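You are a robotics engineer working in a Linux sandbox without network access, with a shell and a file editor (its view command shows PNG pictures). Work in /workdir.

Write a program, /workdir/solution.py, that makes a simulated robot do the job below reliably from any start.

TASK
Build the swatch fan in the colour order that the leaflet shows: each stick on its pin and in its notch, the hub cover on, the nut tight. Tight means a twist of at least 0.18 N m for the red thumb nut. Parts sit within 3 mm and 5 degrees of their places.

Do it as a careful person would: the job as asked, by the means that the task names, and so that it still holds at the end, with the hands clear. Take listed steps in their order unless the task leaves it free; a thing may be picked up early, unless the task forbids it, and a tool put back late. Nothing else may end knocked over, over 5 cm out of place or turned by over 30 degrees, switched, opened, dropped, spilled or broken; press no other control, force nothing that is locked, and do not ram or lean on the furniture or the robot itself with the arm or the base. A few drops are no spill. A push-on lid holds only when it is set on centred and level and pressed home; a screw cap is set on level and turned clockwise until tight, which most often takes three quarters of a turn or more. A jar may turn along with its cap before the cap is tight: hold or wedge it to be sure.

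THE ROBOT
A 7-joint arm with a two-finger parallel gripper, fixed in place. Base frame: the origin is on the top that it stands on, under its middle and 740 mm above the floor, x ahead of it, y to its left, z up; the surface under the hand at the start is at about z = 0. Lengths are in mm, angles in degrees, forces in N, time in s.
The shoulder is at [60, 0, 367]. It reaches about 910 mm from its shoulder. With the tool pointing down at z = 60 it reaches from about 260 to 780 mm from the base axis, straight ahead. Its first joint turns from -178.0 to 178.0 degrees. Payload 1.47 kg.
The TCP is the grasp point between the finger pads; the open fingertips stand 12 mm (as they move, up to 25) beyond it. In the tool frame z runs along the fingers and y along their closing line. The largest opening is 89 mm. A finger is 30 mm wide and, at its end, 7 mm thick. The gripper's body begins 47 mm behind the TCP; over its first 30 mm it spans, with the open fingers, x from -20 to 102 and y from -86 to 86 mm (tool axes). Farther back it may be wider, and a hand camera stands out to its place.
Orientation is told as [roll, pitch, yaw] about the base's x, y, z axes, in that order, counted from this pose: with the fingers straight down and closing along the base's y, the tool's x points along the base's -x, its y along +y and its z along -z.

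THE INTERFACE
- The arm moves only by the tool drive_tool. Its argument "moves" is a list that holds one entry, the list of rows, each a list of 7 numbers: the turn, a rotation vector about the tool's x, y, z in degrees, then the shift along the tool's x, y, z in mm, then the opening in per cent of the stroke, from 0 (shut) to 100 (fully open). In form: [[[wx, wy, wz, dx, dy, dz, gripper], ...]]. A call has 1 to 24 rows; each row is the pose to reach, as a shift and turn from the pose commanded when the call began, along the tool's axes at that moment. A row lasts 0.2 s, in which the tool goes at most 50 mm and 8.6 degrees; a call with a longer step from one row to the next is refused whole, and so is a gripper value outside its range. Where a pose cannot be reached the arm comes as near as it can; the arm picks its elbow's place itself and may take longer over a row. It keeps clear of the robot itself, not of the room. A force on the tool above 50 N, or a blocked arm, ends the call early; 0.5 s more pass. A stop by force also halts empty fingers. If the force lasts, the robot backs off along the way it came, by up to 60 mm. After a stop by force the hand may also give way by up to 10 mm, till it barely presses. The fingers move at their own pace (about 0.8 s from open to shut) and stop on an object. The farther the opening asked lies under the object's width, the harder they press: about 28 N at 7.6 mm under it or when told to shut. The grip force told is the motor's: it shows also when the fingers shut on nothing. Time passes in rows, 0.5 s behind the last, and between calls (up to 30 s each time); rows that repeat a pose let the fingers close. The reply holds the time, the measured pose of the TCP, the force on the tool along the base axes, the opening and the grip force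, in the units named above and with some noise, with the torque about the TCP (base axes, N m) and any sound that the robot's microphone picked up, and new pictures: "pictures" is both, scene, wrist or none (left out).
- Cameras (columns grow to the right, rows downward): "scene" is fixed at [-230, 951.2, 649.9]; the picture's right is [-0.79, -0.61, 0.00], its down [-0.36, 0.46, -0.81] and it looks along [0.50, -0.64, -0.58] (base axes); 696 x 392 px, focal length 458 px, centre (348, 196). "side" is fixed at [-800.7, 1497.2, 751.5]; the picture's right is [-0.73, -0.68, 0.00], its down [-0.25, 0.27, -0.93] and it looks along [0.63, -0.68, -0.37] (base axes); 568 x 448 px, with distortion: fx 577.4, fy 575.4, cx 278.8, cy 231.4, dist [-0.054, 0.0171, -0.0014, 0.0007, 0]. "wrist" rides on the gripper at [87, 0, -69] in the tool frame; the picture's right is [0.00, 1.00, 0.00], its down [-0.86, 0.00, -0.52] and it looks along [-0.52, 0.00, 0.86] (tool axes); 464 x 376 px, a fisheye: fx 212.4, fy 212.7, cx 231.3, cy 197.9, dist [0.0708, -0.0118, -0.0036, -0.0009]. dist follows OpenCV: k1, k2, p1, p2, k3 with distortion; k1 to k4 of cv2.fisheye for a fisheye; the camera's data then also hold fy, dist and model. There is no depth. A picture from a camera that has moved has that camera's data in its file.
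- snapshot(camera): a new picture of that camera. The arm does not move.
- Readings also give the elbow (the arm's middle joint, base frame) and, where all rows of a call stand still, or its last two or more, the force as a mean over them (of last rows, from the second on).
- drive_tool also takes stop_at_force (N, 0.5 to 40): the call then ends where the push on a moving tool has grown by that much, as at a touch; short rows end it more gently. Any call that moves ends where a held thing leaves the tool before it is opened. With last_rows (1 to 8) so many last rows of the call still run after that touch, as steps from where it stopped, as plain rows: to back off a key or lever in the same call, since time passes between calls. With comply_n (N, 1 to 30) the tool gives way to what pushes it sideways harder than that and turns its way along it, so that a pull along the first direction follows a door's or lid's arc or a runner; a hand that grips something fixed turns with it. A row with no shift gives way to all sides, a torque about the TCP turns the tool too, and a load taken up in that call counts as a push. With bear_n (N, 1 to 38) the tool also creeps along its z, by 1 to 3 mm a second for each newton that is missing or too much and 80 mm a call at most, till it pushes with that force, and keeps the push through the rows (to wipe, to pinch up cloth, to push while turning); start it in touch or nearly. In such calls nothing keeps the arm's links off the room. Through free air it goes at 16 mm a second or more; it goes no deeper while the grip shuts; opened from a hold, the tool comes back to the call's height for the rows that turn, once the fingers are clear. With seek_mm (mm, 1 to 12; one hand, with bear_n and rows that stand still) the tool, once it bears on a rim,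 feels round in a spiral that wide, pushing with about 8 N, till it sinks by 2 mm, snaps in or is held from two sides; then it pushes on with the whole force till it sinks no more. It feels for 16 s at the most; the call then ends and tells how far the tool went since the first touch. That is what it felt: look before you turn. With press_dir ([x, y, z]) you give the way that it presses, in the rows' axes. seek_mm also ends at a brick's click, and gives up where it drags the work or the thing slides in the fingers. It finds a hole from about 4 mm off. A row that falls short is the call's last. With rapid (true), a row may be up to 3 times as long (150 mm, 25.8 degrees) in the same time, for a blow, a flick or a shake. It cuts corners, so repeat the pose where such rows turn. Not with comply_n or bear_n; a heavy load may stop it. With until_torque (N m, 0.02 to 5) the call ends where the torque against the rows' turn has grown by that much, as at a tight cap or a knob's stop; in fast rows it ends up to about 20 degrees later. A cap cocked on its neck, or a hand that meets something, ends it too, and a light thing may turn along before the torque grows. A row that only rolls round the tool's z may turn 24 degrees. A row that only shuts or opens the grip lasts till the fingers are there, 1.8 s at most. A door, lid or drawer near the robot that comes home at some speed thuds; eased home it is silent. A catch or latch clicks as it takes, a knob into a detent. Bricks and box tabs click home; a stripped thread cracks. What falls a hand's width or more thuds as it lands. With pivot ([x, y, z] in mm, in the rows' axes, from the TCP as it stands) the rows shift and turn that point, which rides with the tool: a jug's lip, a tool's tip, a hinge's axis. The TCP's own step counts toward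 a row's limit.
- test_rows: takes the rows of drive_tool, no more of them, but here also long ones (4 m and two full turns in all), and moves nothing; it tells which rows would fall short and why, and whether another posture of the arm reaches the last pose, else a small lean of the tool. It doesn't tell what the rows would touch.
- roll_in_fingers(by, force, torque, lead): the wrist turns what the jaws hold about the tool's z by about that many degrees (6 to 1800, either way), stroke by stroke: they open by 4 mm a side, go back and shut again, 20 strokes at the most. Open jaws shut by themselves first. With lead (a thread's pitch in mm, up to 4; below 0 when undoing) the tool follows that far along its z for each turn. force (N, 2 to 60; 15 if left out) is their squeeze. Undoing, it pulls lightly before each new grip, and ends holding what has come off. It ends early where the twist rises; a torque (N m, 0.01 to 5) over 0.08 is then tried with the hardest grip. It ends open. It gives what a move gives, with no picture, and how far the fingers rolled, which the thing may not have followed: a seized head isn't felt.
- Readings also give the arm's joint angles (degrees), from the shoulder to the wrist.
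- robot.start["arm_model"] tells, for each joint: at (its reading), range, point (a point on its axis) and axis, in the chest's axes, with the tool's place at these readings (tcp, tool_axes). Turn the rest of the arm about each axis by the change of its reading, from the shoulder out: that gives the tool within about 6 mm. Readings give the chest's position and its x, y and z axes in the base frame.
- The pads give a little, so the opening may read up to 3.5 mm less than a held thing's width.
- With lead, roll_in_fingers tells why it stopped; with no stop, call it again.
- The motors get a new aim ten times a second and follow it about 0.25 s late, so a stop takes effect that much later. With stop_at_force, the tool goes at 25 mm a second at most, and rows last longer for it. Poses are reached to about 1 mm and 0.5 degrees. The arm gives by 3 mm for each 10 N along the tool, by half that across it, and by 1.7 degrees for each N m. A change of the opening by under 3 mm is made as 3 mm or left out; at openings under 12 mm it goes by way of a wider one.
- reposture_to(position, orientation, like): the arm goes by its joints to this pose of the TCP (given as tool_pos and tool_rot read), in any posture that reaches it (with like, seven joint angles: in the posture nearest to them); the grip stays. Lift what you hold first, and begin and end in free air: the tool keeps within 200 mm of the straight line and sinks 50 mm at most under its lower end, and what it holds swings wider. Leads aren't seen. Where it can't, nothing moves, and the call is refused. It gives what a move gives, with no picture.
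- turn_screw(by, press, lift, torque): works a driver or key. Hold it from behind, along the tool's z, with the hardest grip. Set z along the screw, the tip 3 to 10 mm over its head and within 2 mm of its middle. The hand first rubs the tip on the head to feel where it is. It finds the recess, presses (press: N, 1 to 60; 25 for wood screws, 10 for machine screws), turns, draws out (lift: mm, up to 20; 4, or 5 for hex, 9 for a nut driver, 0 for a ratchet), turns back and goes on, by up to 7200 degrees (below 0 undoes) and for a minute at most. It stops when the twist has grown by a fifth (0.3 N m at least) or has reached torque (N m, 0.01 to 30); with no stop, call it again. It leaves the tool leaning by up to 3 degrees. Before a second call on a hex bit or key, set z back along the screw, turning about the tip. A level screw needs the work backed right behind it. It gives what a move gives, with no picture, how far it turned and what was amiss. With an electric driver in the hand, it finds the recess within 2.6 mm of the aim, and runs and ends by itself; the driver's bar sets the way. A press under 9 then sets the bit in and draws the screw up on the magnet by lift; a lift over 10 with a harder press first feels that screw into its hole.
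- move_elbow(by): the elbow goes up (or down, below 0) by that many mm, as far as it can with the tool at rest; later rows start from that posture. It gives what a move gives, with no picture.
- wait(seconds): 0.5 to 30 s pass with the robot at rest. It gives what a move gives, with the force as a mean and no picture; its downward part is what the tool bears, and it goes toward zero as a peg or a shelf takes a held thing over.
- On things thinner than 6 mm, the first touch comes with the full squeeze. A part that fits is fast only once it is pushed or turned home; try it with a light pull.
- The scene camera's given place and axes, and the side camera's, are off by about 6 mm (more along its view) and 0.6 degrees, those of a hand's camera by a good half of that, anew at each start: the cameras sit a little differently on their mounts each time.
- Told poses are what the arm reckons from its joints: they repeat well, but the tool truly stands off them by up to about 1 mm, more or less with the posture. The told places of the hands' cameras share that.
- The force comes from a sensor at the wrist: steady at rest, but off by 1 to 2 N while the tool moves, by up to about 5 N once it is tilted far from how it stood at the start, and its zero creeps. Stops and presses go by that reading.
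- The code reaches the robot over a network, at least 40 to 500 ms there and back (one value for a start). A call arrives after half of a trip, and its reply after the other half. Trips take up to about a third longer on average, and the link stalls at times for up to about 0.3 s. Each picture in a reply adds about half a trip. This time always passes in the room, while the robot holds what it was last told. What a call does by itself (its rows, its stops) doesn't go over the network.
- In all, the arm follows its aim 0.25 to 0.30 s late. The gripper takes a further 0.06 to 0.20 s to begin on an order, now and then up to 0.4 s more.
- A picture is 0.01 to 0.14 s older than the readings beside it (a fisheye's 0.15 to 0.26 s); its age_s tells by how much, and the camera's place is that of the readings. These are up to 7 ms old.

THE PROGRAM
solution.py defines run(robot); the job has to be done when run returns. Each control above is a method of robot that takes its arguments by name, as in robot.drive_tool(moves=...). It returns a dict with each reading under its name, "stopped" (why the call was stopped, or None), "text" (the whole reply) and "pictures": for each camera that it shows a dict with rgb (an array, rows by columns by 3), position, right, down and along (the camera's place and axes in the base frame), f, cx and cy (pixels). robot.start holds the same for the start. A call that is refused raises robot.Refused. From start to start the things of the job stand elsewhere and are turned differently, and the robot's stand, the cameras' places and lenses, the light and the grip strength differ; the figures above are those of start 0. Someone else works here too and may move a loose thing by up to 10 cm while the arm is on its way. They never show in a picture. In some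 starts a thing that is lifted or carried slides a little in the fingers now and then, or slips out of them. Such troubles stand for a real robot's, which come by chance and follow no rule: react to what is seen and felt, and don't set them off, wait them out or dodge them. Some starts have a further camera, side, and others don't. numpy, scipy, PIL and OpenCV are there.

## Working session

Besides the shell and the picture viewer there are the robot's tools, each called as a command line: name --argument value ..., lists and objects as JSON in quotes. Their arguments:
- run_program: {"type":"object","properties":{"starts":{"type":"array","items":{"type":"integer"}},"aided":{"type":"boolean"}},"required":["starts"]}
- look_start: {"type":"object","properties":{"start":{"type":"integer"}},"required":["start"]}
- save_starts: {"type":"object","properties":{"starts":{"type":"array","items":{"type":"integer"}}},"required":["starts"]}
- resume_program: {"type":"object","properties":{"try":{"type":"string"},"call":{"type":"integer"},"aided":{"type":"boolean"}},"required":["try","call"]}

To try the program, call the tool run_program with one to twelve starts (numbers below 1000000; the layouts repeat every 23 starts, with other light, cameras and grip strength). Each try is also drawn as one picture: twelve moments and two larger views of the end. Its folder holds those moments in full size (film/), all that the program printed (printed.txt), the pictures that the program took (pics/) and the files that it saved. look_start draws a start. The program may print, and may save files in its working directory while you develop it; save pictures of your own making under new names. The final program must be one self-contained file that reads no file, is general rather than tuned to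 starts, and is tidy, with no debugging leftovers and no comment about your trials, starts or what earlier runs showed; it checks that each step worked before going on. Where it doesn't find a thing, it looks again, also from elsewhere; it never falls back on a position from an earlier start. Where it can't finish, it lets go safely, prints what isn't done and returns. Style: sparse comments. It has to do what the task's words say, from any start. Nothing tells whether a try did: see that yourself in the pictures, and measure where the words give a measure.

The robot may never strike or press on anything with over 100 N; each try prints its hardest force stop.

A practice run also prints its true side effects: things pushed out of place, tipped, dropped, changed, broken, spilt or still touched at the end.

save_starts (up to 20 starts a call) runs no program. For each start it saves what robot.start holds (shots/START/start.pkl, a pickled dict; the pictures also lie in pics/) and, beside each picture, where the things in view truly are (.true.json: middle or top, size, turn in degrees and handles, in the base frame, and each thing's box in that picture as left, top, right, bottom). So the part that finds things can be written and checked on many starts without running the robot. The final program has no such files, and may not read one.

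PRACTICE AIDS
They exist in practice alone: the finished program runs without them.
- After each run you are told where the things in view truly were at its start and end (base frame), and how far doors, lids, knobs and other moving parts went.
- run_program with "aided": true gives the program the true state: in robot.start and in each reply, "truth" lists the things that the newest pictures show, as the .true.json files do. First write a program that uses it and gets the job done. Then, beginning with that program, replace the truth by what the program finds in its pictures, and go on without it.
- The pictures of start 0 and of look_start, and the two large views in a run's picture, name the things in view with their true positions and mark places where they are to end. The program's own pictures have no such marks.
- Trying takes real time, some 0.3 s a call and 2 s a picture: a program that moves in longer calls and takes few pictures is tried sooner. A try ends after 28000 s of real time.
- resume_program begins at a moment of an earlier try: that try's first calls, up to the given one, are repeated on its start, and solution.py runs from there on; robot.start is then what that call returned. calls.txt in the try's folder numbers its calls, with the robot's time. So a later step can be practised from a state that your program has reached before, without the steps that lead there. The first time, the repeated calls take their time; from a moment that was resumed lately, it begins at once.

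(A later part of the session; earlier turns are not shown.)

View /workdir/m0.png

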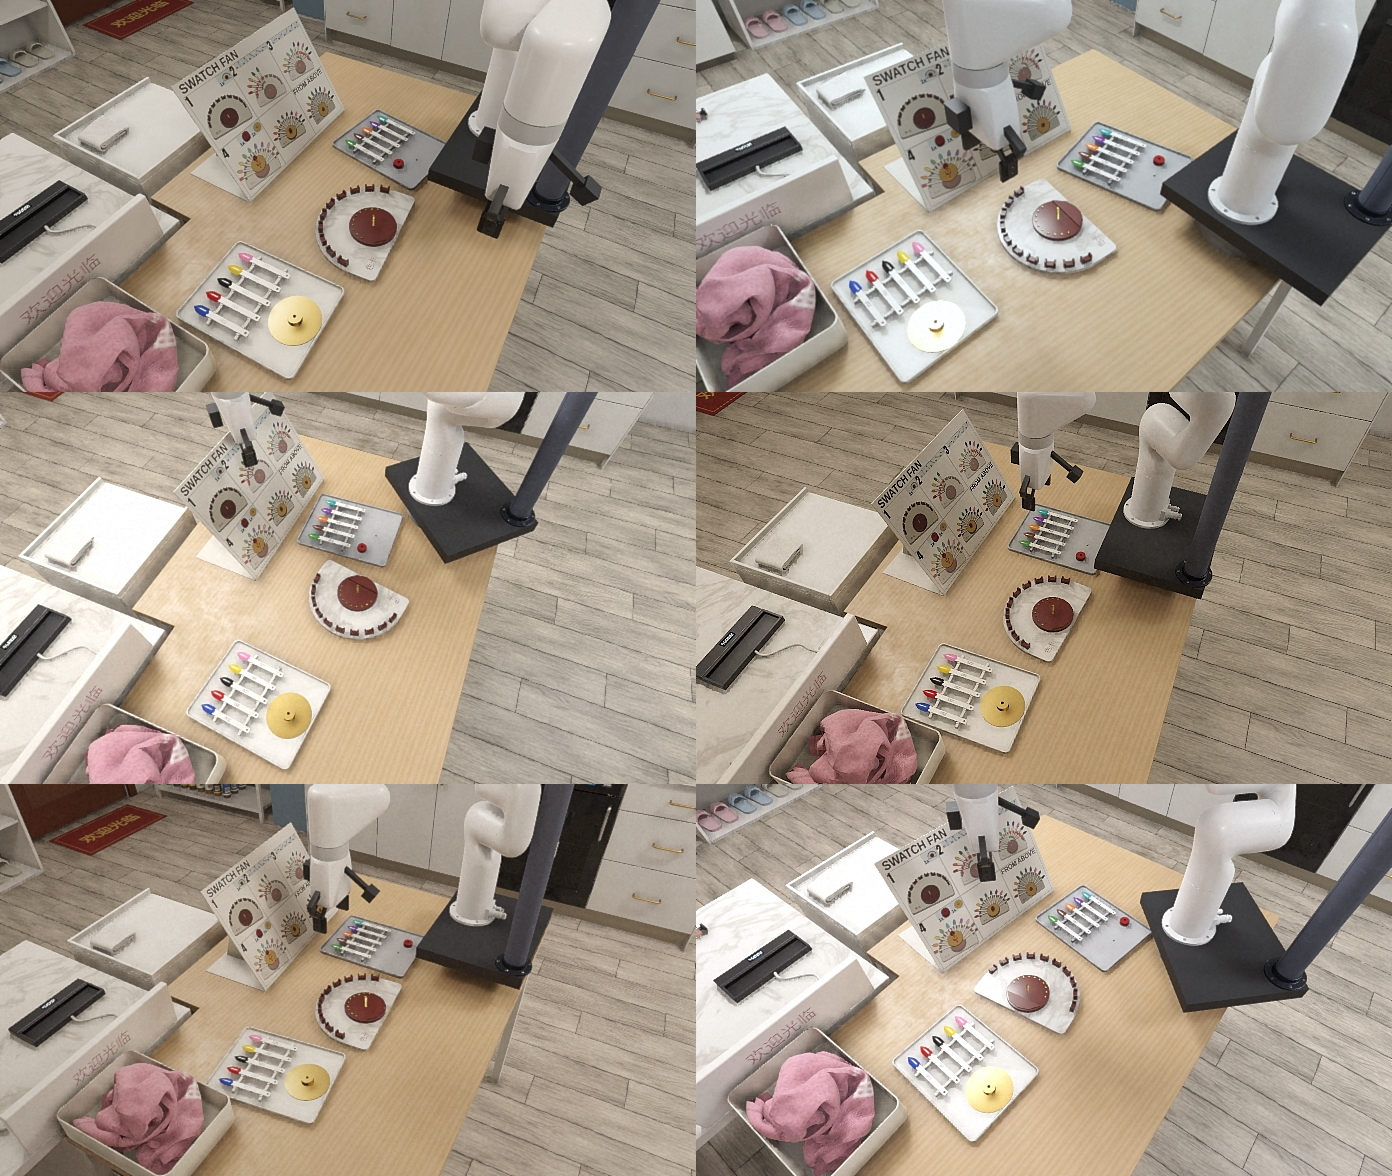

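View /workdir/m1.png

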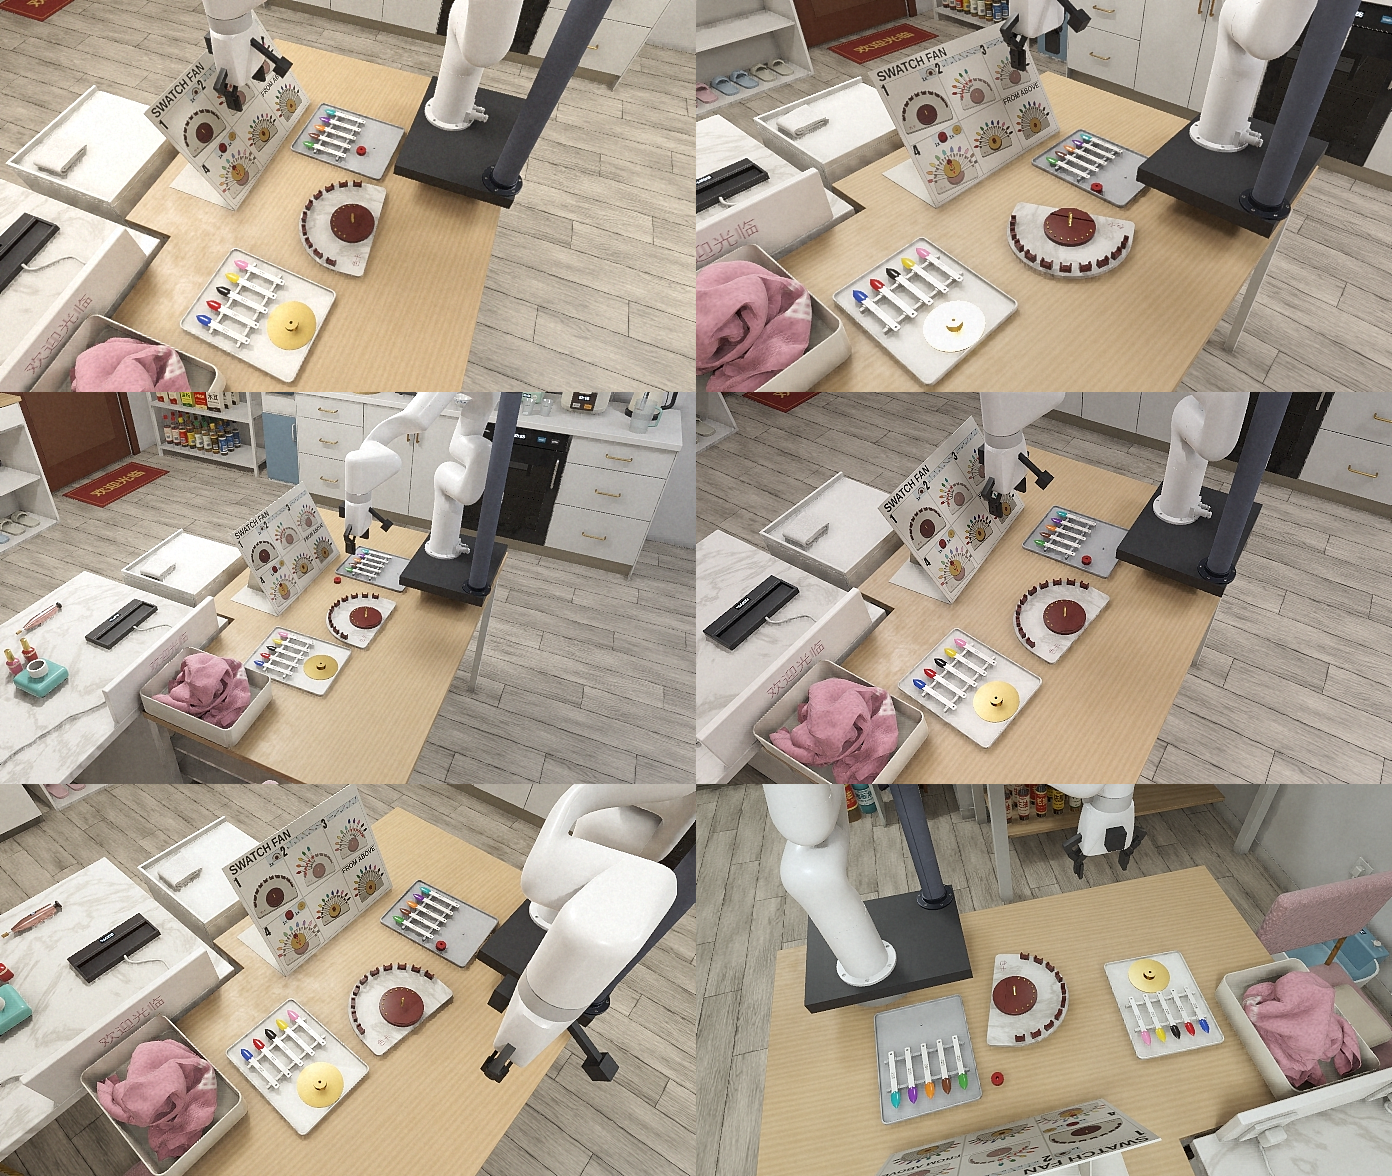

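```bash
cd /workdir; cat > solution.py <<'E'
import numpy as np, os, pickle
from scipy.spatial.transform import Rotation as Rot
R0=np.diag([-1.,1,-1])
def rot(rpy): return Rot.from_euler('xyz',rpy,degrees=True).as_matrix()@R0
class A:
    def __init__(s,robot):
        s.r=robot; s.p=np.array(robot.start['tool_pos'],float); s.R=rot(robot.start['tool_rot']); s.g=100
    def go(s,p,R,pics='none',g=None,step=45,**kw):
        if g is not None: s.g=g
        p=np.array(p,float)
        d=s.R.T@(p-s.p); w=Rot.from_matrix(s.R.T@R).as_rotvec(degrees=True)
        n=int(max(1,np.ceil(np.linalg.norm(d)/step),np.ceil(np.linalg.norm(w)/8.2)))
        rows=[[*(w*(i+1)/n),*(d*(i+1)/n),s.g] for i in range(n)]
        if n<24: rows.append(rows[-1])
        rows=[[float(x) for x in r] for r in rows]
        o=s.r.drive_tool(moves=[rows],pictures=pics,**kw)
        s.p=p; s.R=R
        print(np.round(p,1),'->',o['t'],o['tool_pos'],o['tool_rot'],o['joint angles'],o['stopped'],o['contact_force'],o['width'])
        return o
def run(robot):
    print(os.getcwd(), os.listdir('.'), os.cpu_count())
    a=A(robot)
    def look(cam,rpy):
        R=rot(rpy); 
        return a.go(np.array(cam)-R@np.array([87,0,-69.]),R,'wrist')
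    o=look([300,200,300],[0,-25,0])
    print(o['text'])
    look([380,70,180],[0,-30,0])
    look([380,200,180],[0,-30,0])
    look([380,330,180],[0,-30,0])
    look([400,330,260],[0,-30,0])
    look([400,200,260],[0,-30,0])
    look([400,70,260],[0,-30,0])
    look([200,330,300],[0,0,0])
    look([180,310,200],[0,10,70])
    look([170,270,150],[0,0,70])
    look([170,290,160],[0,0,0])
    look([260,620,200],[0,0,0])
    look([240,620,130],[0,0,0])
    look([160,626,140],[0,0,0])
    look([300,540,200],[0,0,90])
    look([300,540,130],[0,0,90])
    look([300,400,300],[0,0,90])
    look([300,218,300],[0,0,0])
    look([290,218,130],[0,0,0])
    look([260,81,150],[0,0,0])
E
```

```text
(no output)
```

run_program --starts '[0]' --aided true

```text
start 0: the program ran to its end; ended at 44 s after 20 calls; force stops 0; side effects: none; picture: runs/004_start0/film.png
truly, at the start (base frame, mm): swatch stand middle [186.0, 333.0, 27.0], turned -17.0 degrees; blue swatch stick middle [323.0, 688.0, 17.0], turned -3.0 degrees; red swatch stick middle [321.0, 654.0, 17.0], turned -3.0 degrees; black swatch stick middle [319.0, 620.0, 17.0], turned -3.0 degrees; yellow swatch stick middle [317.0, 586.0, 17.0], turned -3.0 degrees; pink swatch stick middle [315.0, 552.0, 17.0], turned -3.0 degrees; hub cover middle [201.0, 626.0, 12.0], turned -93.0 degrees; green swatch stick middle [306.0, 149.0, 17.0], turned 1.0 degrees; brown swatch stick middle [306.0, 115.0, 17.0], turned 1.0 degrees; orange swatch stick middle [306.0, 81.0, 17.0], turned 1.0 degrees; purple swatch stick middle [307.0, 47.0, 17.0], turned 1.0 degrees; teal swatch stick middle [307.0, 13.0, 17.0], turned 1.0 degrees; red thumb nut middle [360.0, 218.0, 7.0], turned -10.0 degrees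; swatch fan leaflet middle [550.0, 202.0, 133.0], turned -91.0 degrees; grey swatch tray middle [263.0, 81.0, 9.0], turned -89.0 degrees
truly, at the end (base frame, mm): swatch stand middle [186.0, 333.0, 27.0], turned -17.0 degrees; blue swatch stick middle [323.0, 688.0, 17.0], turned -3.0 degrees; red swatch stick middle [321.0, 654.0, 17.0], turned -3.0 degrees; black swatch stick middle [319.0, 620.0, 17.0], turned -3.0 degrees; yellow swatch stick middle [317.0, 586.0, 17.0], turned -3.0 degrees; pink swatch stick middle [315.0, 552.0, 17.0], turned -3.0 degrees; hub cover middle [201.0, 626.0, 12.0], turned -93.0 degrees; green swatch stick middle [306.0, 149.0, 17.0], turned 1.0 degrees; brown swatch stick middle [306.0, 115.0, 17.0], turned 1.0 degrees; orange swatch stick middle [306.0, 81.0, 17.0], turned 1.0 degrees; purple swatch stick middle [307.0, 47.0, 17.0], turned 1.0 degrees; teal swatch stick middle [307.0, 13.0, 17.0], turned 1.0 degrees; red thumb nut middle [360.0, 218.0, 7.0], turned -10.0 degrees; grey swatch tray middle [263.0, 81.0, 9.0], turned -89.0 degrees; swatch fan leaflet middle [550.0, 202.0, 133.0], turned -91.0 degrees
[489.8 200.  163.7] -> 5.7 [489.4, 199.6, 163.7] [0.1, -29.8, -0.2] [63.0, 14.0, -42.5, 141.3, -71.2, 2.2, -85.5] None [-0.5, 0.4, 0.1] 88.8
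[489.8 330.  163.7] -> 7.5 [489.6, 329.8, 163.9] [0.1, -29.8, -0.2] [62.4, 21.4, -24.2, 128.1, -49.2, 14.0, -92.3] None [-0.2, 0.2, 0.1] 88.8
[509.8 330.  243.7] -> 9.0 [509.8, 329.3, 244.4] [0.2, -29.8, -0.2] [56.6, 11.9, -17.8, 125.4, -38.4, 24.5, -107.3] None [-0.2, 0.4, 0.1] 88.8
[509.8 200.  243.7] -> 10.8 [509.6, 200.0, 243.8] [0.1, -30.0, 0.0] [47.5, -0.2, -24.0, 141.3, -46.8, 15.8, -113.7] None [-0.4, 0.6, -0.2] 88.8
[509.8  70.  243.7] -> 12.5 [509.4, 69.9, 243.7] [0.2, -30.0, 0.0] [43.5, -8.5, -40.1, 150.6, -48.1, 8.7, -131.6] None [-0.2, 0.3, -0.1] 88.8
[287. 330. 231.] -> 15.3 [287.0, 330.6, 230.9] [0.0, -0.1, -0.1] [73.0, -5.3, -17.4, 139.7, -2.4, 45.3, -122.5] None [0.2, 0.0, -0.2] 88.8
[205.2 379.3 116.9] -> 18.2 [205.6, 379.4, 116.8] [-0.1, 9.8, 69.9] [53.1, 17.8, 15.6, 133.0, -7.8, 39.9, -175.0] None [0.2, 0.0, -0.1] 88.8
[199.8 351.8  81. ] -> 19.6 [200.0, 351.7, 81.1] [0.1, 0.2, 69.9] [49.9, 16.8, 15.8, 147.0, -14.9, 17.6, -170.7] None [0.2, 0.1, 0.1] 88.8
[257. 290.  91.] -> 22.5 [256.7, 290.2, 91.8] [0.2, 0.0, -0.2] [50.5, 10.4, 4.7, 153.5, -2.8, 16.0, -121.9] None [-0.2, 0.1, -0.1] 88.8
[347. 620. 131.] -> 25.2 [346.7, 619.8, 130.8] [0.1, 0.0, -0.1] [62.4, 56.3, 4.6, 64.5, -4.3, 59.3, -112.7] None [0.1, -0.3, -0.4] 88.8
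[327. 620.  61.] -> 26.6 [326.9, 619.7, 61.2] [0.1, 0.0, -0.1] [63.6, 61.5, 4.9, 67.3, -5.5, 51.3, -110.6] None [-0.2, -0.4, -0.2] 88.8
[247. 626.  71.] -> 28.1 [247.0, 626.2, 71.5] [0.2, 0.0, -0.1] [70.4, 55.4, 4.1, 76.8, -4.6, 47.7, -104.0] None [-0.1, -0.2, 0.1] 88.8
[300. 627. 131.] -> 32.2 [299.2, 627.1, 131.1] [0.0, -0.2, 89.9] [35.7, 73.0, 64.8, 66.4, -63.5, 75.0, -175.1] None [0.1, -0.3, 0.0] 88.8
[300. 627.  61.] -> 34.4 [300.5, 626.8, 61.6] [0.1, -0.2, 89.9] [37.4, 78.6, 60.5, 64.9, -65.7, 69.1, -175.1] None [0.0, -0.1, -0.2] 88.8
[300. 487. 231.] -> 36.5 [299.8, 486.9, 230.8] [0.0, -0.2, 89.9] [2.9, 54.6, 80.4, 104.0, -56.7, 74.0, -170.9] None [0.2, -0.3, 0.1] 88.8
[387. 218. 231.] -> 39.7 [387.0, 217.7, 231.3] [0.0, 0.2, 0.1] [-62.0, 40.8, 100.8, 137.7, -46.7, 61.5, -111.0] None [0.2, -0.2, -0.2] 88.8
[377. 218.  61.] -> 41.6 [376.5, 217.7, 61.3] [0.0, 0.2, 0.1] [-34.1, 45.6, 60.4, 139.0, -72.5, 40.6, -95.7] None [0.3, -0.2, 0.0] 88.8
[347.  81.  81.] -> 43.5 [346.5, 81.0, 81.4] [0.0, 0.1, 0.0] [-69.5, 32.0, 70.3, 156.8, -71.2, 31.9, -114.3] None [0.4, 0.2, -0.4] 88.8
```

```bash
cd /workdir; ls runs/004_start0 runs/004_start0/pics; head -30 runs/004_start0/printed.txt; cat runs/004_start0/calls.txt | head -5
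cat > mont.py <<'E'
import sys
from PIL import Image
out,sc,cols=sys.argv[1],float(sys.argv[2]),int(sys.argv[3]); fs=sys.argv[4:]
ims=[Image.open(f).convert('RGB') for f in fs]
w=int(max(i.size[0] for i in ims)*sc); h=int(max(i.size[1] for i in ims)*sc)
W=Image.new('RGB',(w*cols,h*((len(ims)+cols-1)//cols)))
for i,im in enumerate(ims): W.paste(im.resize((int(im.size[0]*sc),int(im.size[1]*sc)),Image.BICUBIC),((i%cols)*w,(i//cols)*h))
W.save(out)
E
python3 - <<'E'
from PIL import Image
import glob
fs=sorted(glob.glob('/workdir/runs/004_start0/pics/*wrist.png'))
print(fs)
W=Image.new('RGB',(928*2,752*2))
for i,k in enumerate([1,2,3,4]):
    W.paste(Image.open(fs[k]).rotate(180).resize((928,752),Image.BICUBIC),((i%2)*928,(i//2)*752))
W.save('/workdir/m0.png')
E
```

```text
runs/004_start0:
calls.txt
film
film.png
pics
printed.txt
solution.py

runs/004_start0/pics:
000_scene.json
000_scene.png
000_side.json
000_side.png
000_wrist.json
000_wrist.png
001_wrist.json
001_wrist.png
002_wrist.json
002_wrist.png
003_wrist.json
003_wrist.png
005_wrist.json
005_wrist.png
006_wrist.json
006_wrist.png
007_wrist.json
007_wrist.png
009_wrist.json
009_wrist.png
010_wrist.json
010_wrist.png
011_wrist.json
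011_wrist.png
013_wrist.json
013_wrist.png
014_wrist.json
014_wrist.png
015_wrist.json
015_wrist.png
017_wrist.json
017_wrist.png
018_wrist.json
018_wrist.png
019_wrist.json
019_wrist.png
021_wrist.json
021_wrist.png
022_wrist.json
022_wrist.png
023_wrist.json
023_wrist.png
025_wrist.json
025_wrist.png
026_wrist.json
026_wrist.png
/workdir/runs/004_start0 ['.link', 'solution.py', 'printed.txt', 'pics'] 2
[408.  200.  274.2] -> 1.7 [407.9, 199.3, 274.4] [-0.1, -25.1, 0.0] [76.8, -27.3, -42.1, 151.5, -54.4, 40.4, -105.1] None [-0.4, 0.2, 0.2] 88.8
t: 1.7
tool_pos: [407.9, 199.3, 274.4]
tool_rot: [-0.1, -25.1, 0.0]
contact_force: [-0.4, 0.2, 0.2]
moment: [-0.03, -0.06, -0.03]
width: 88.8
grasp_force: 0.1
joint angles: [76.8, -27.3, -42.1, 151.5, -54.4, 40.4, -105.1]
elbow: [70.9, -105.1, 645.1]
joints allow a turn about the tool's z of: [330.0, -80.0]
chest position: [-0.3, -0.1, 366.9]
chest axes: [[1.0, 0.0, 0.0], [0.0, 1.0, 0.0], [0.0, 0.0, 1.0]]
[489.8  70.  163.7] -> 4.0 [489.6, 70.2, 164.1] [0.1, -29.8, -0.2] [31.8, 10.5, -31.0, 138.2, -125.1, -5.0, -50.9] None [-0.4, 0.6, 0.1] 88.8
[489.8 200.  163.7] -> 5.7 [489.4, 199.6, 163.7] [0.1, -29.8, -0.2] [63.0, 14.0, -42.5, 141.3, -71.2, 2.2, -85.5] None [-0.5, 0.4, 0.1] 88.8
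[489.8 330.  163.7] -> 7.5 [489.6, 329.8, 163.9] [0.1, -29.8, -0.2] [62.4, 21.4, -24.2, 128.1, -49.2, 14.0, -92.3] None [-0.2, 0.2, 0.1] 88.8
[509.8 330.  243.7] -> 9.0 [509.8, 329.3, 244.4] [0.2, -29.8, -0.2] [56.6, 11.9, -17.8, 125.4, -38.4, 24.5, -107.3] None [-0.2, 0.4, 0.1] 88.8
[509.8 200.  243.7] -> 10.8 [509.6, 200.0, 243.8] [0.1, -30.0, 0.0] [47.5, -0.2, -24.0, 141.3, -46.8, 15.8, -113.7] None [-0.4, 0.6, -0.2] 88.8
[509.8  70.  243.7] -> 12.5 [509.4, 69.9, 243.7] [0.2, -30.0, 0.0] [43.5, -8.5, -40.1, 150.6, -48.1, 8.7, -131.6] None [-0.2, 0.3, -0.1] 88.8
[287. 330. 231.] -> 15.3 [287.0, 330.6, 230.9] [0.0, -0.1, -0.1] [73.0, -5.3, -17.4, 139.7, -2.4, 45.3, -122.5] None [0.2, 0.0, -0.2] 88.8
[205.2 379.3 116.9] -> 18.2 [205.6, 379.4, 116.8] [-0.1, 9.8, 69.9] [53.1, 17.8, 15.6, 133.0, -7.8, 39.9, -175.0] None [0.2, 0.0, -0.1] 88.8
[199.8 351.8  81. ] -> 19.6 [200.0, 351.7, 81.1] [0.1, 0.2, 69.9] [49.9, 16.8, 15.8, 147.0, -14.9, 17.6, -170.7] None [0.2, 0.1, 0.1] 88.8
[257. 290.  91.] -> 22.5 [256.7, 290.2, 91.8] [0.2, 0.0, -0.2] [50.5, 10.4, 4.7, 153.5, -2.8, 16.0, -121.9] None [-0.2, 0.1, -0.1] 88.8
[347. 620. 131.] -> 25.2 [346.7, 619.8, 130.8] [0.1, 0.0, -0.1] [62.4, 56.3, 4.6, 64.5, -4.3, 59.3, -112.7] None [0.1, -0.3, -0.4] 88.8
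[327. 620.  61.] -> 26.6 [326.9, 619.7, 61.2] [0.1, 0.0, -0.1] [63.6, 61.5, 4.9, 67.3, -5.5, 51.3, -110.6] None [-0.2, -0.4, -0.2] 88.8
[247. 626.  71.] -> 28.1 [247.0, 626.2, 71.5] [0.2, 0.0, -0.1] [70.4, 55.4, 4.1, 76.8, -4.6, 47.7, -104.0] None [-0.1, -0.2, 0.1] 88.8
[300. 627. 131.] -> 32.2 [299.2, 627.1, 131.1] [0.0, -0.2, 89.9] [35.7, 73.0, 64.8, 66.4, -63.5, 75.0, -175.1] None [0.1, -0.3, 0.0] 88.8
[300. 627.  61.] -> 34.4 [300.5, 626.8, 61.6] [0.1, -0.2, 89.9] [37.4, 78.6, 60.5, 64.9, -65.7, 69.1, -175.1] None [0.0, -0.1, -0.2] 88.8
[300. 487. 231.] -> 36.5 [299.8, 486.9, 230.8] [0.0, -0.2, 89.9] [2.9, 54.6, 80.4, 104.0, -56.7, 74.0, -170.9] None [0.2, -0.3, 0.1] 88.8
1 1.7 s drive_tool
2 4.0 s drive_tool
3 5.7 s drive_tool
4 7.5 s drive_tool
5 9.0 s drive_tool
['/workdir/runs/004_start0/pics/000_wrist.png', '/workdir/runs/004_start0/pics/001_wrist.png', '/workdir/runs/004_start0/pics/002_wrist.png', '/workdir/runs/004_start0/pics/003_wrist.png', '/workdir/runs/004_start0/pics/005_wrist.png', '/workdir/runs/004_start0/pics/006_wrist.png', '/workdir/runs/004_start0/pics/007_wrist.png', '/workdir/runs/004_start0/pics/009_wrist.png', '/workdir/runs/004_start0/pics/010_wrist.png', '/workdir/runs/004_start0/pics/011_wrist.png', '/workdir/runs/004_start0/pics/013_wrist.png', '/workdir/runs/004_start0/pics/014_wrist.png', '/workdir/runs/004_start0/pics/015_wrist.png', '/workdir/runs/004_start0/pics/017_wrist.png', '/workdir/runs/004_start0/pics/018_wrist.png', '/workdir/runs/004_start0/pics/019_wrist.png', '/workdir/runs/004_start0/pics/021_wrist.png', '/workdir/runs/004_start0/pics/022_wrist.png', '/workdir/runs/004_start0/pics/023_wrist.png', '/workdir/runs/004_start0/pics/025_wrist.png', '/workdir/runs/004_start0/pics/026_wrist.png']
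```

View /workdir/m0.png

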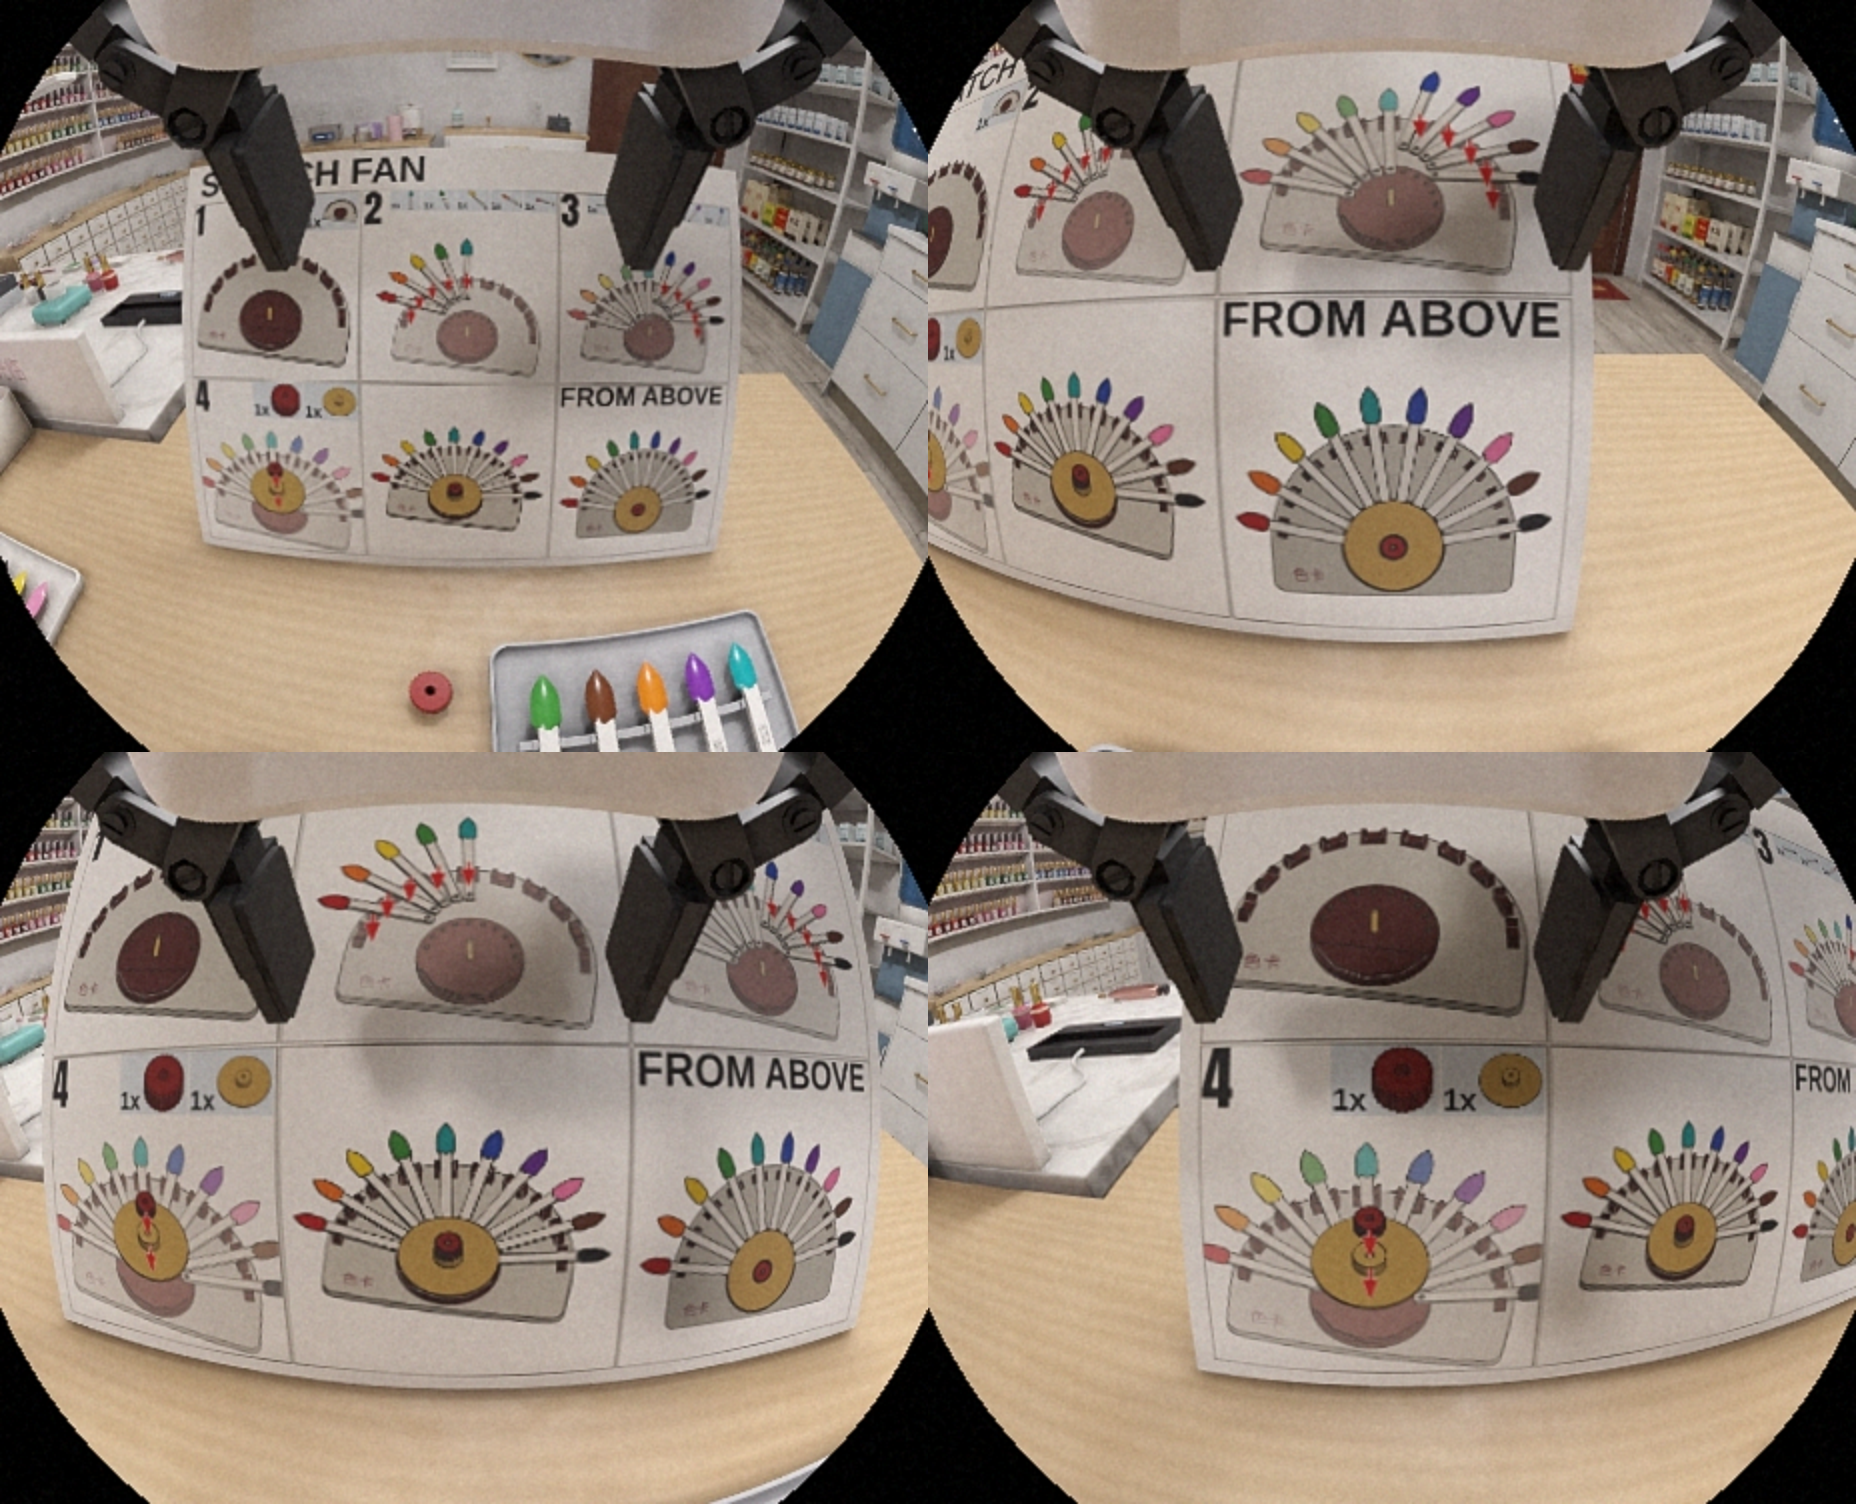

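```bash
cd /workdir; P=runs/004_start0/pics; python3 mont.py m0.png 2 2 $P/010_wrist.png $P/011_wrist.png $P/013_wrist.png $P/014_wrist.png; python3 mont.py m1.png 2 2 $P/017_wrist.png $P/018_wrist.png $P/021_wrist.png $P/025_wrist.png
```

```text
(no output)
```

View /workdir/m0.png

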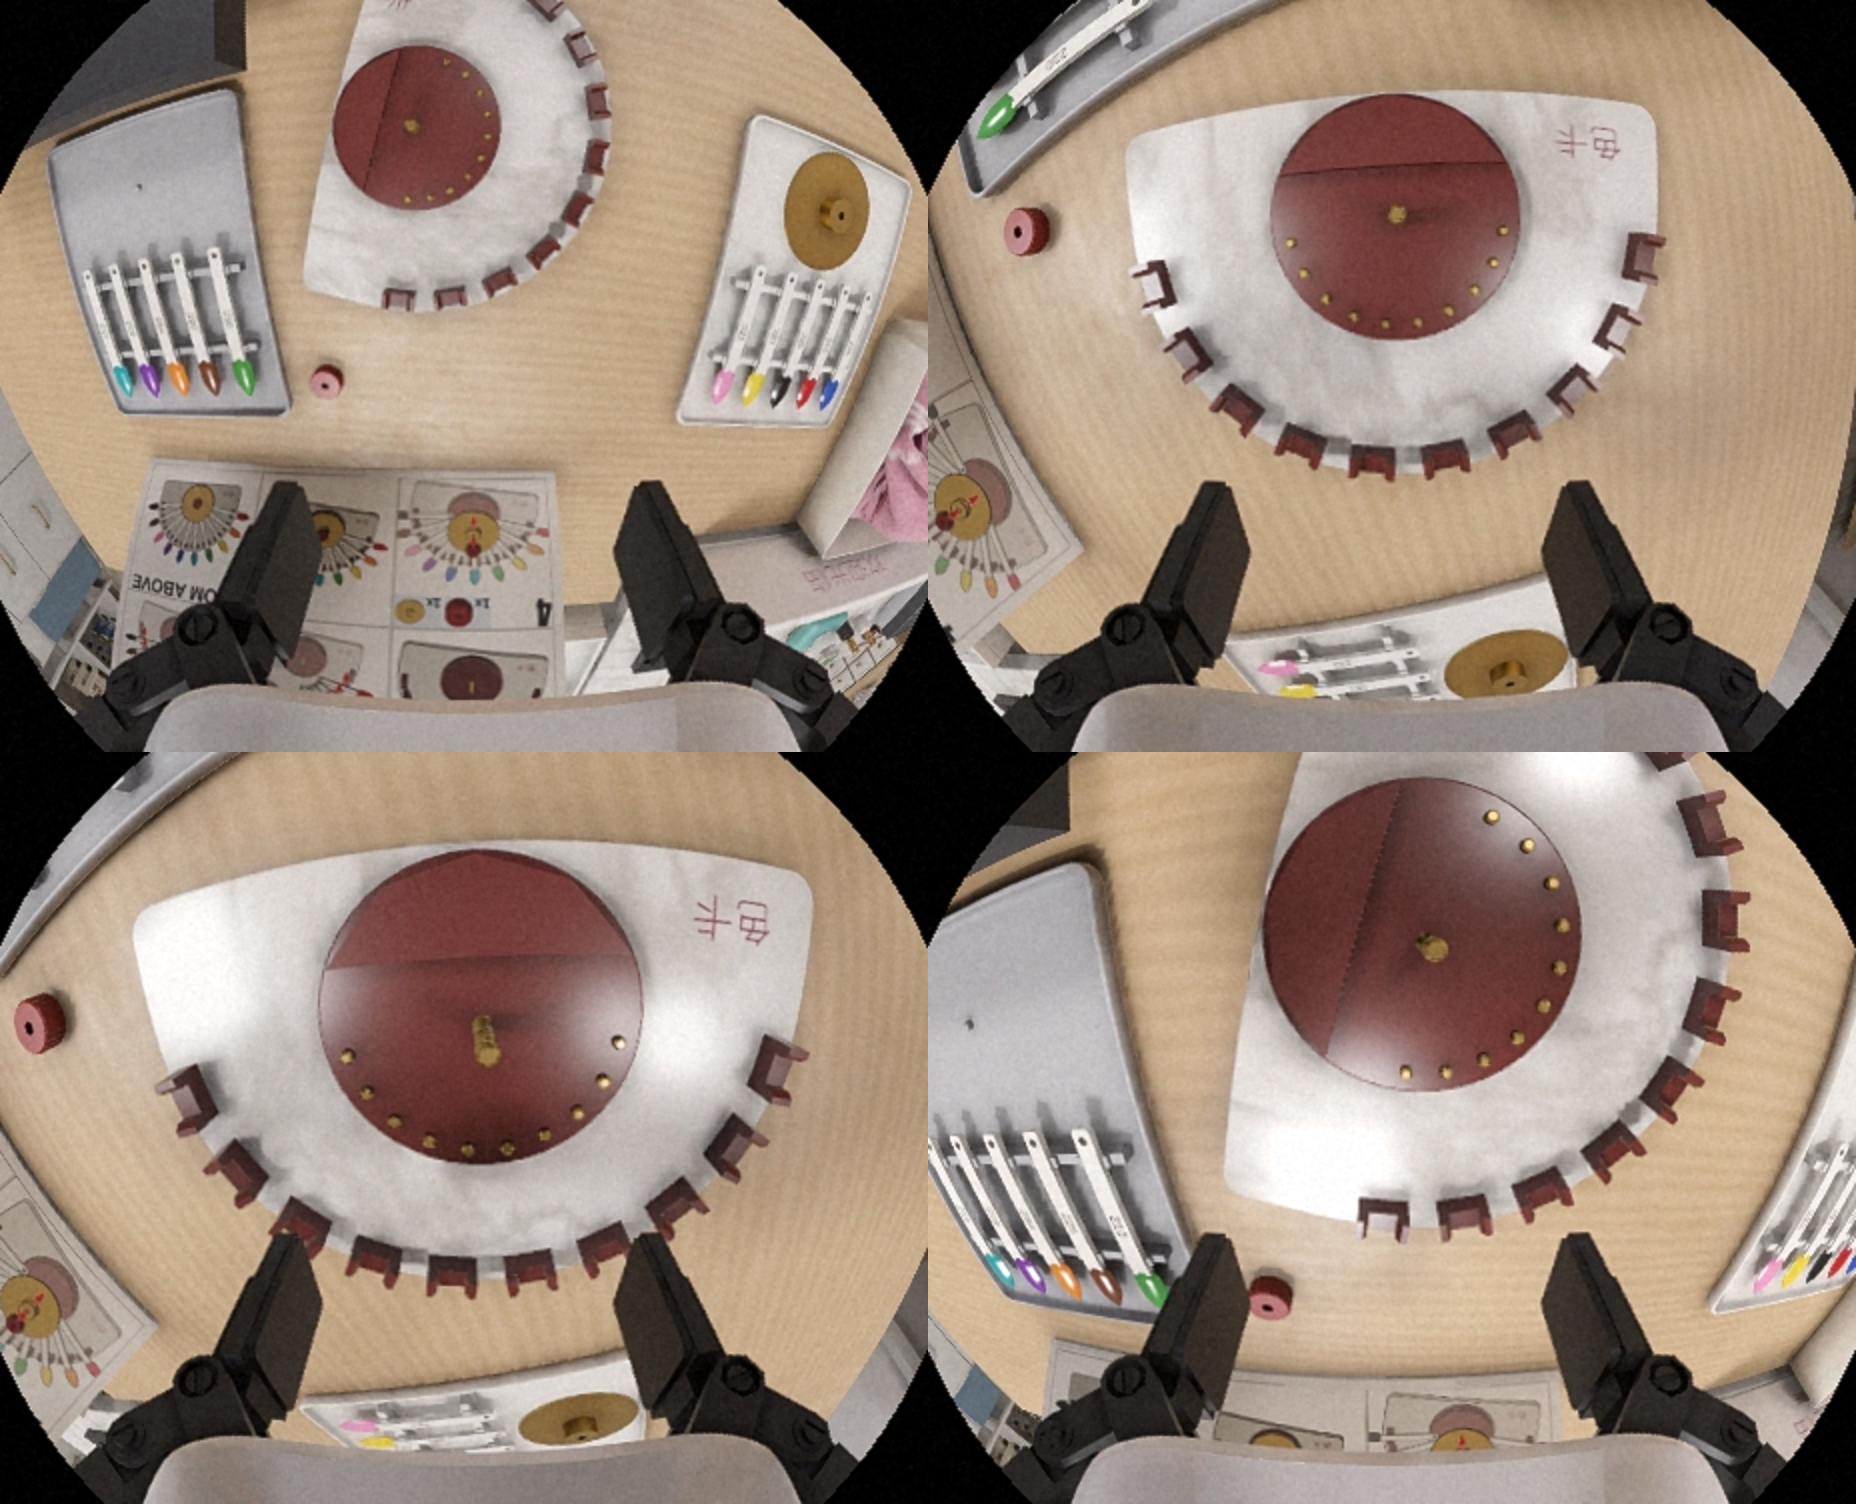

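View /workdir/m1.png

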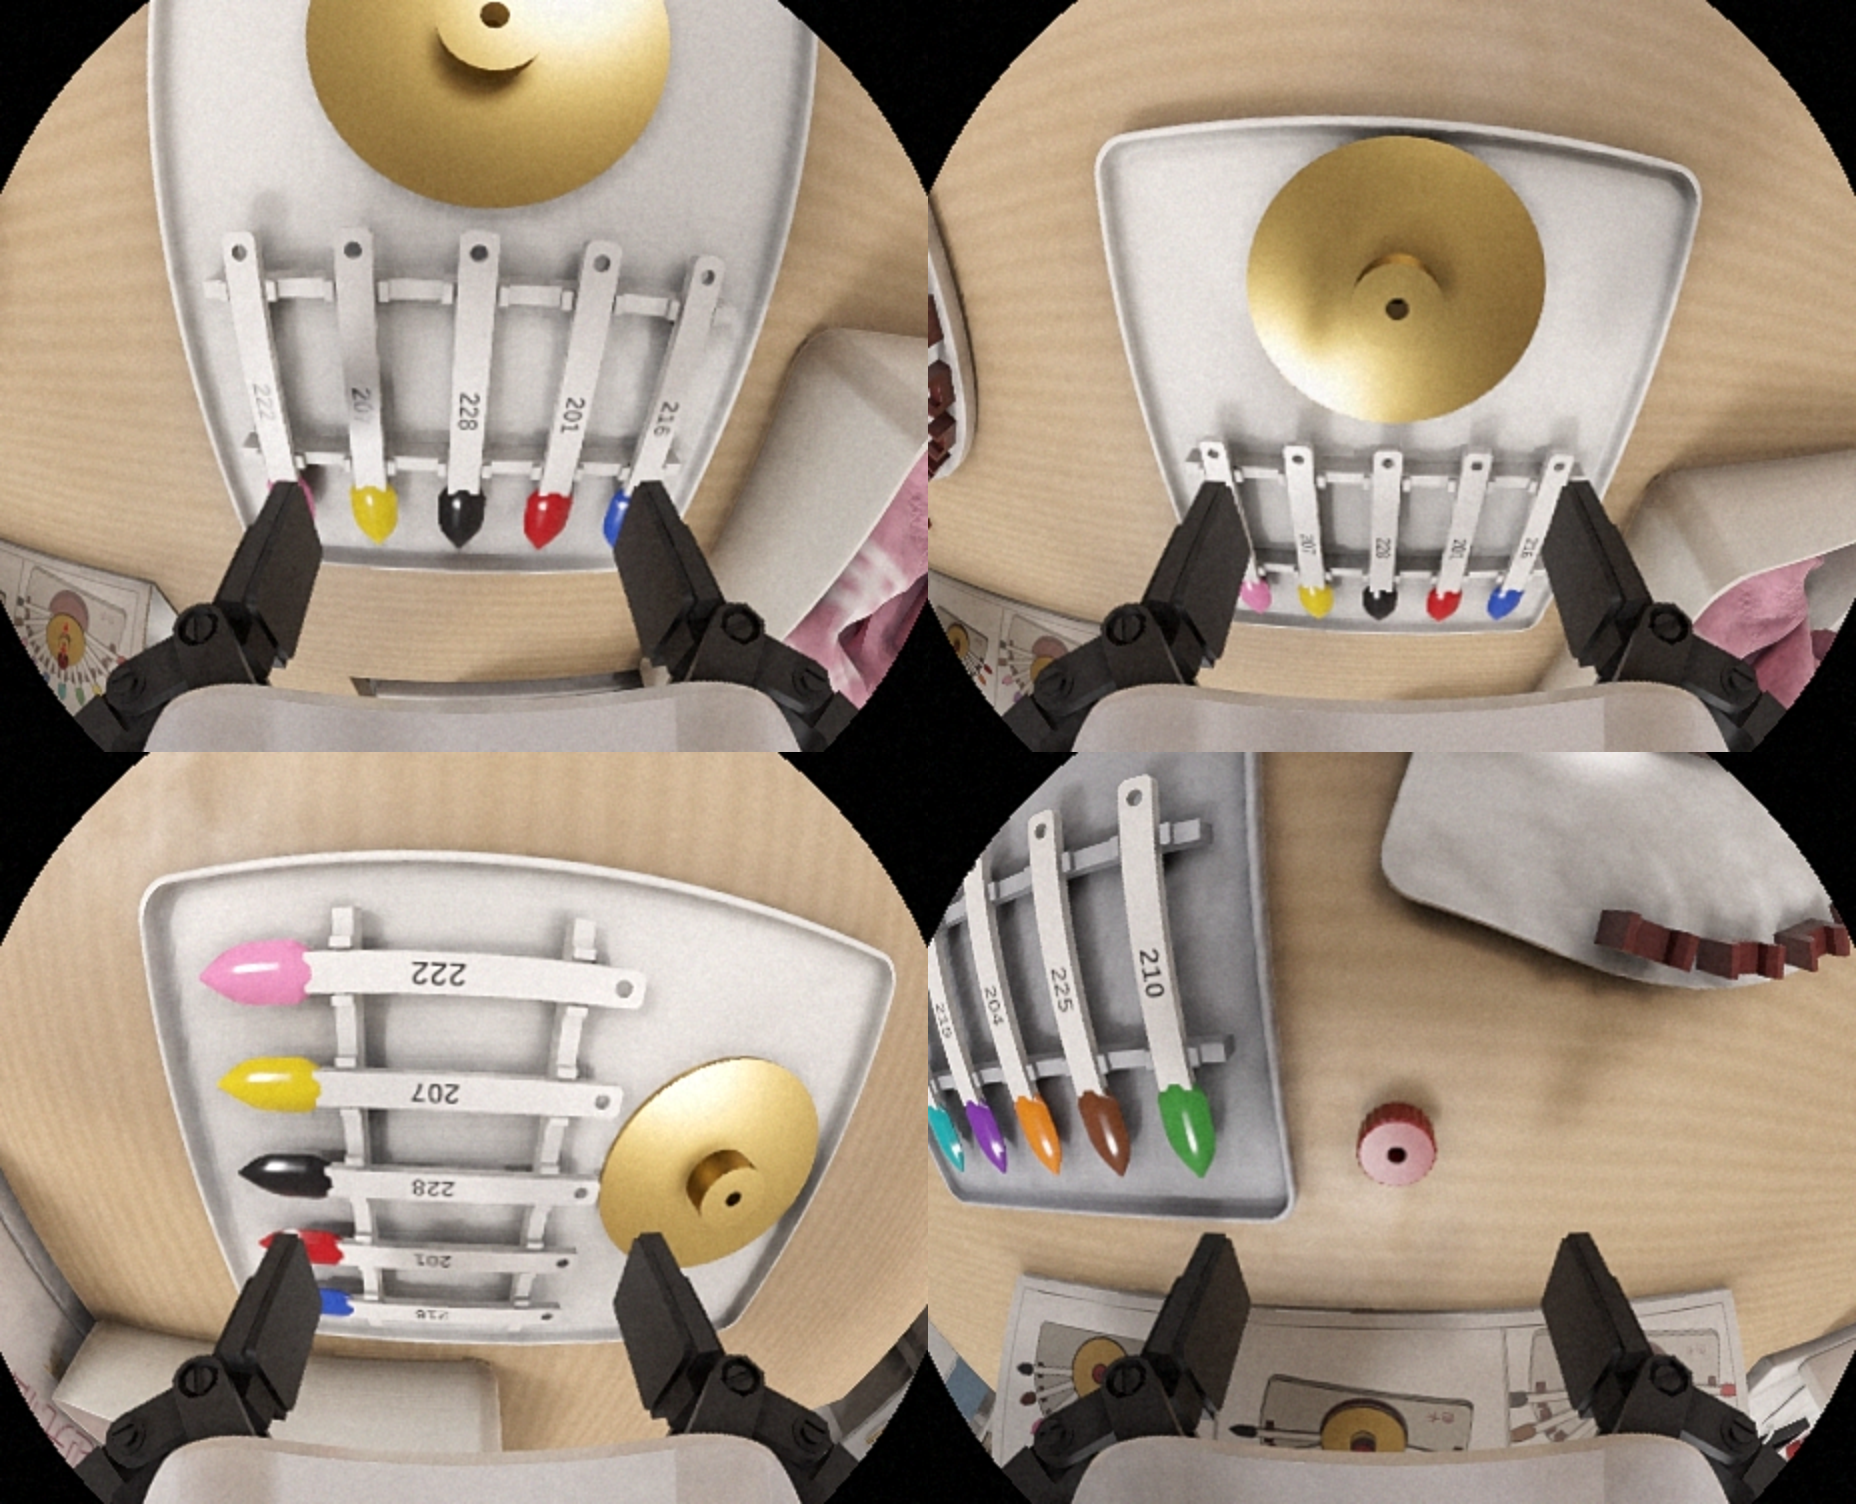

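```bash
cd /workdir; cat > vis.py <<'E'
import numpy as np, cv2, json
from PIL import Image, ImageDraw
def load(path):
    d=json.load(open(path+'.json'))
    d={k:(np.array(v,float) if isinstance(v,list) else v) for k,v in d.items()}
    d['rgb']=np.array(Image.open(path+'.png').convert('RGB'))
    return d
def proj(c,P):
    P=np.asarray(P,float)
    Q=(P-c['position'])@np.array([c['right'],c['down'],c['along']]).T
    x,y,z=Q[...,0],Q[...,1],Q[...,2]
    fy=c.get('fy',c['f'])
    if c.get('model')=='fisheye':
        r=np.hypot(x,y); t=np.arctan2(r,z); k=c['dist']; t2=t*t
        s=t*(1+t2*(k[0]+t2*(k[1]+t2*(k[2]+t2*k[3]))))/np.maximum(r,1e-9)
        u,v=x*s,y*s
    else:
        z=np.maximum(z,1e-6); u,v=x/z,y/z
        if 'dist' in c:
            k1,k2,p1,p2,k3=c['dist']; r2=u*u+v*v; s=1+r2*(k1+r2*(k2+r2*k3))
            u,v=u*s+2*p1*u*v+p2*(r2+2*u*u),v*s+p1*(r2+2*v*v)+2*p2*u*v
    return np.stack([u*c['f']+c['cx'],v*fy+c['cy']],-1)
def ortho(c,ctr,yaw,z,w,h,res):
    a=np.radians(yaw); ex=np.array([np.cos(a),np.sin(a),0]); ey=np.array([-np.sin(a),np.cos(a),0])
    xs=(np.arange(int(w/res))+.5)*res-w/2; ys=h/2-(np.arange(int(h/res))+.5)*res
    P=np.array([ctr[0],ctr[1],z])+xs[None,:,None]*ex+ys[:,None,None]*ey
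    uv=proj(c,P).astype(np.float32)
    return cv2.remap(c['rgb'],uv[...,0],uv[...,1],cv2.INTER_CUBIC)
def grid(im,res,step=10):
    im=Image.fromarray(im); d=ImageDraw.Draw(im); W,H=im.size
    for k in range(-40,41):
        x=W/2+k*step/res; y=H/2-k*step/res
        d.line([x,0,x,8],fill=(0,255,0)); d.text((x+2,8),str(k*step),fill=(0,100,0))
        d.line([0,y,8,y],fill=(0,255,0)); d.text((10,y-5),str(k*step),fill=(0,100,0))
        for j in range(-40,41):
            yy=H/2-j*step/res; d.ellipse([x-1,yy-1,x+1,yy+1],fill=(0,255,255))
    return np.array(im)
E
python3 - <<'E'
from vis import *
P='runs/004_start0/pics/'
ims=[]
for n in ('011','013'):
    c=load(P+n+'_wrist')
    ims.append(grid(ortho(c,(186,333),-17,24,280,200,0.25),0.25))
Image.fromarray(np.vstack(ims)).save('m0.png')
E
```

```text
(no output)
```

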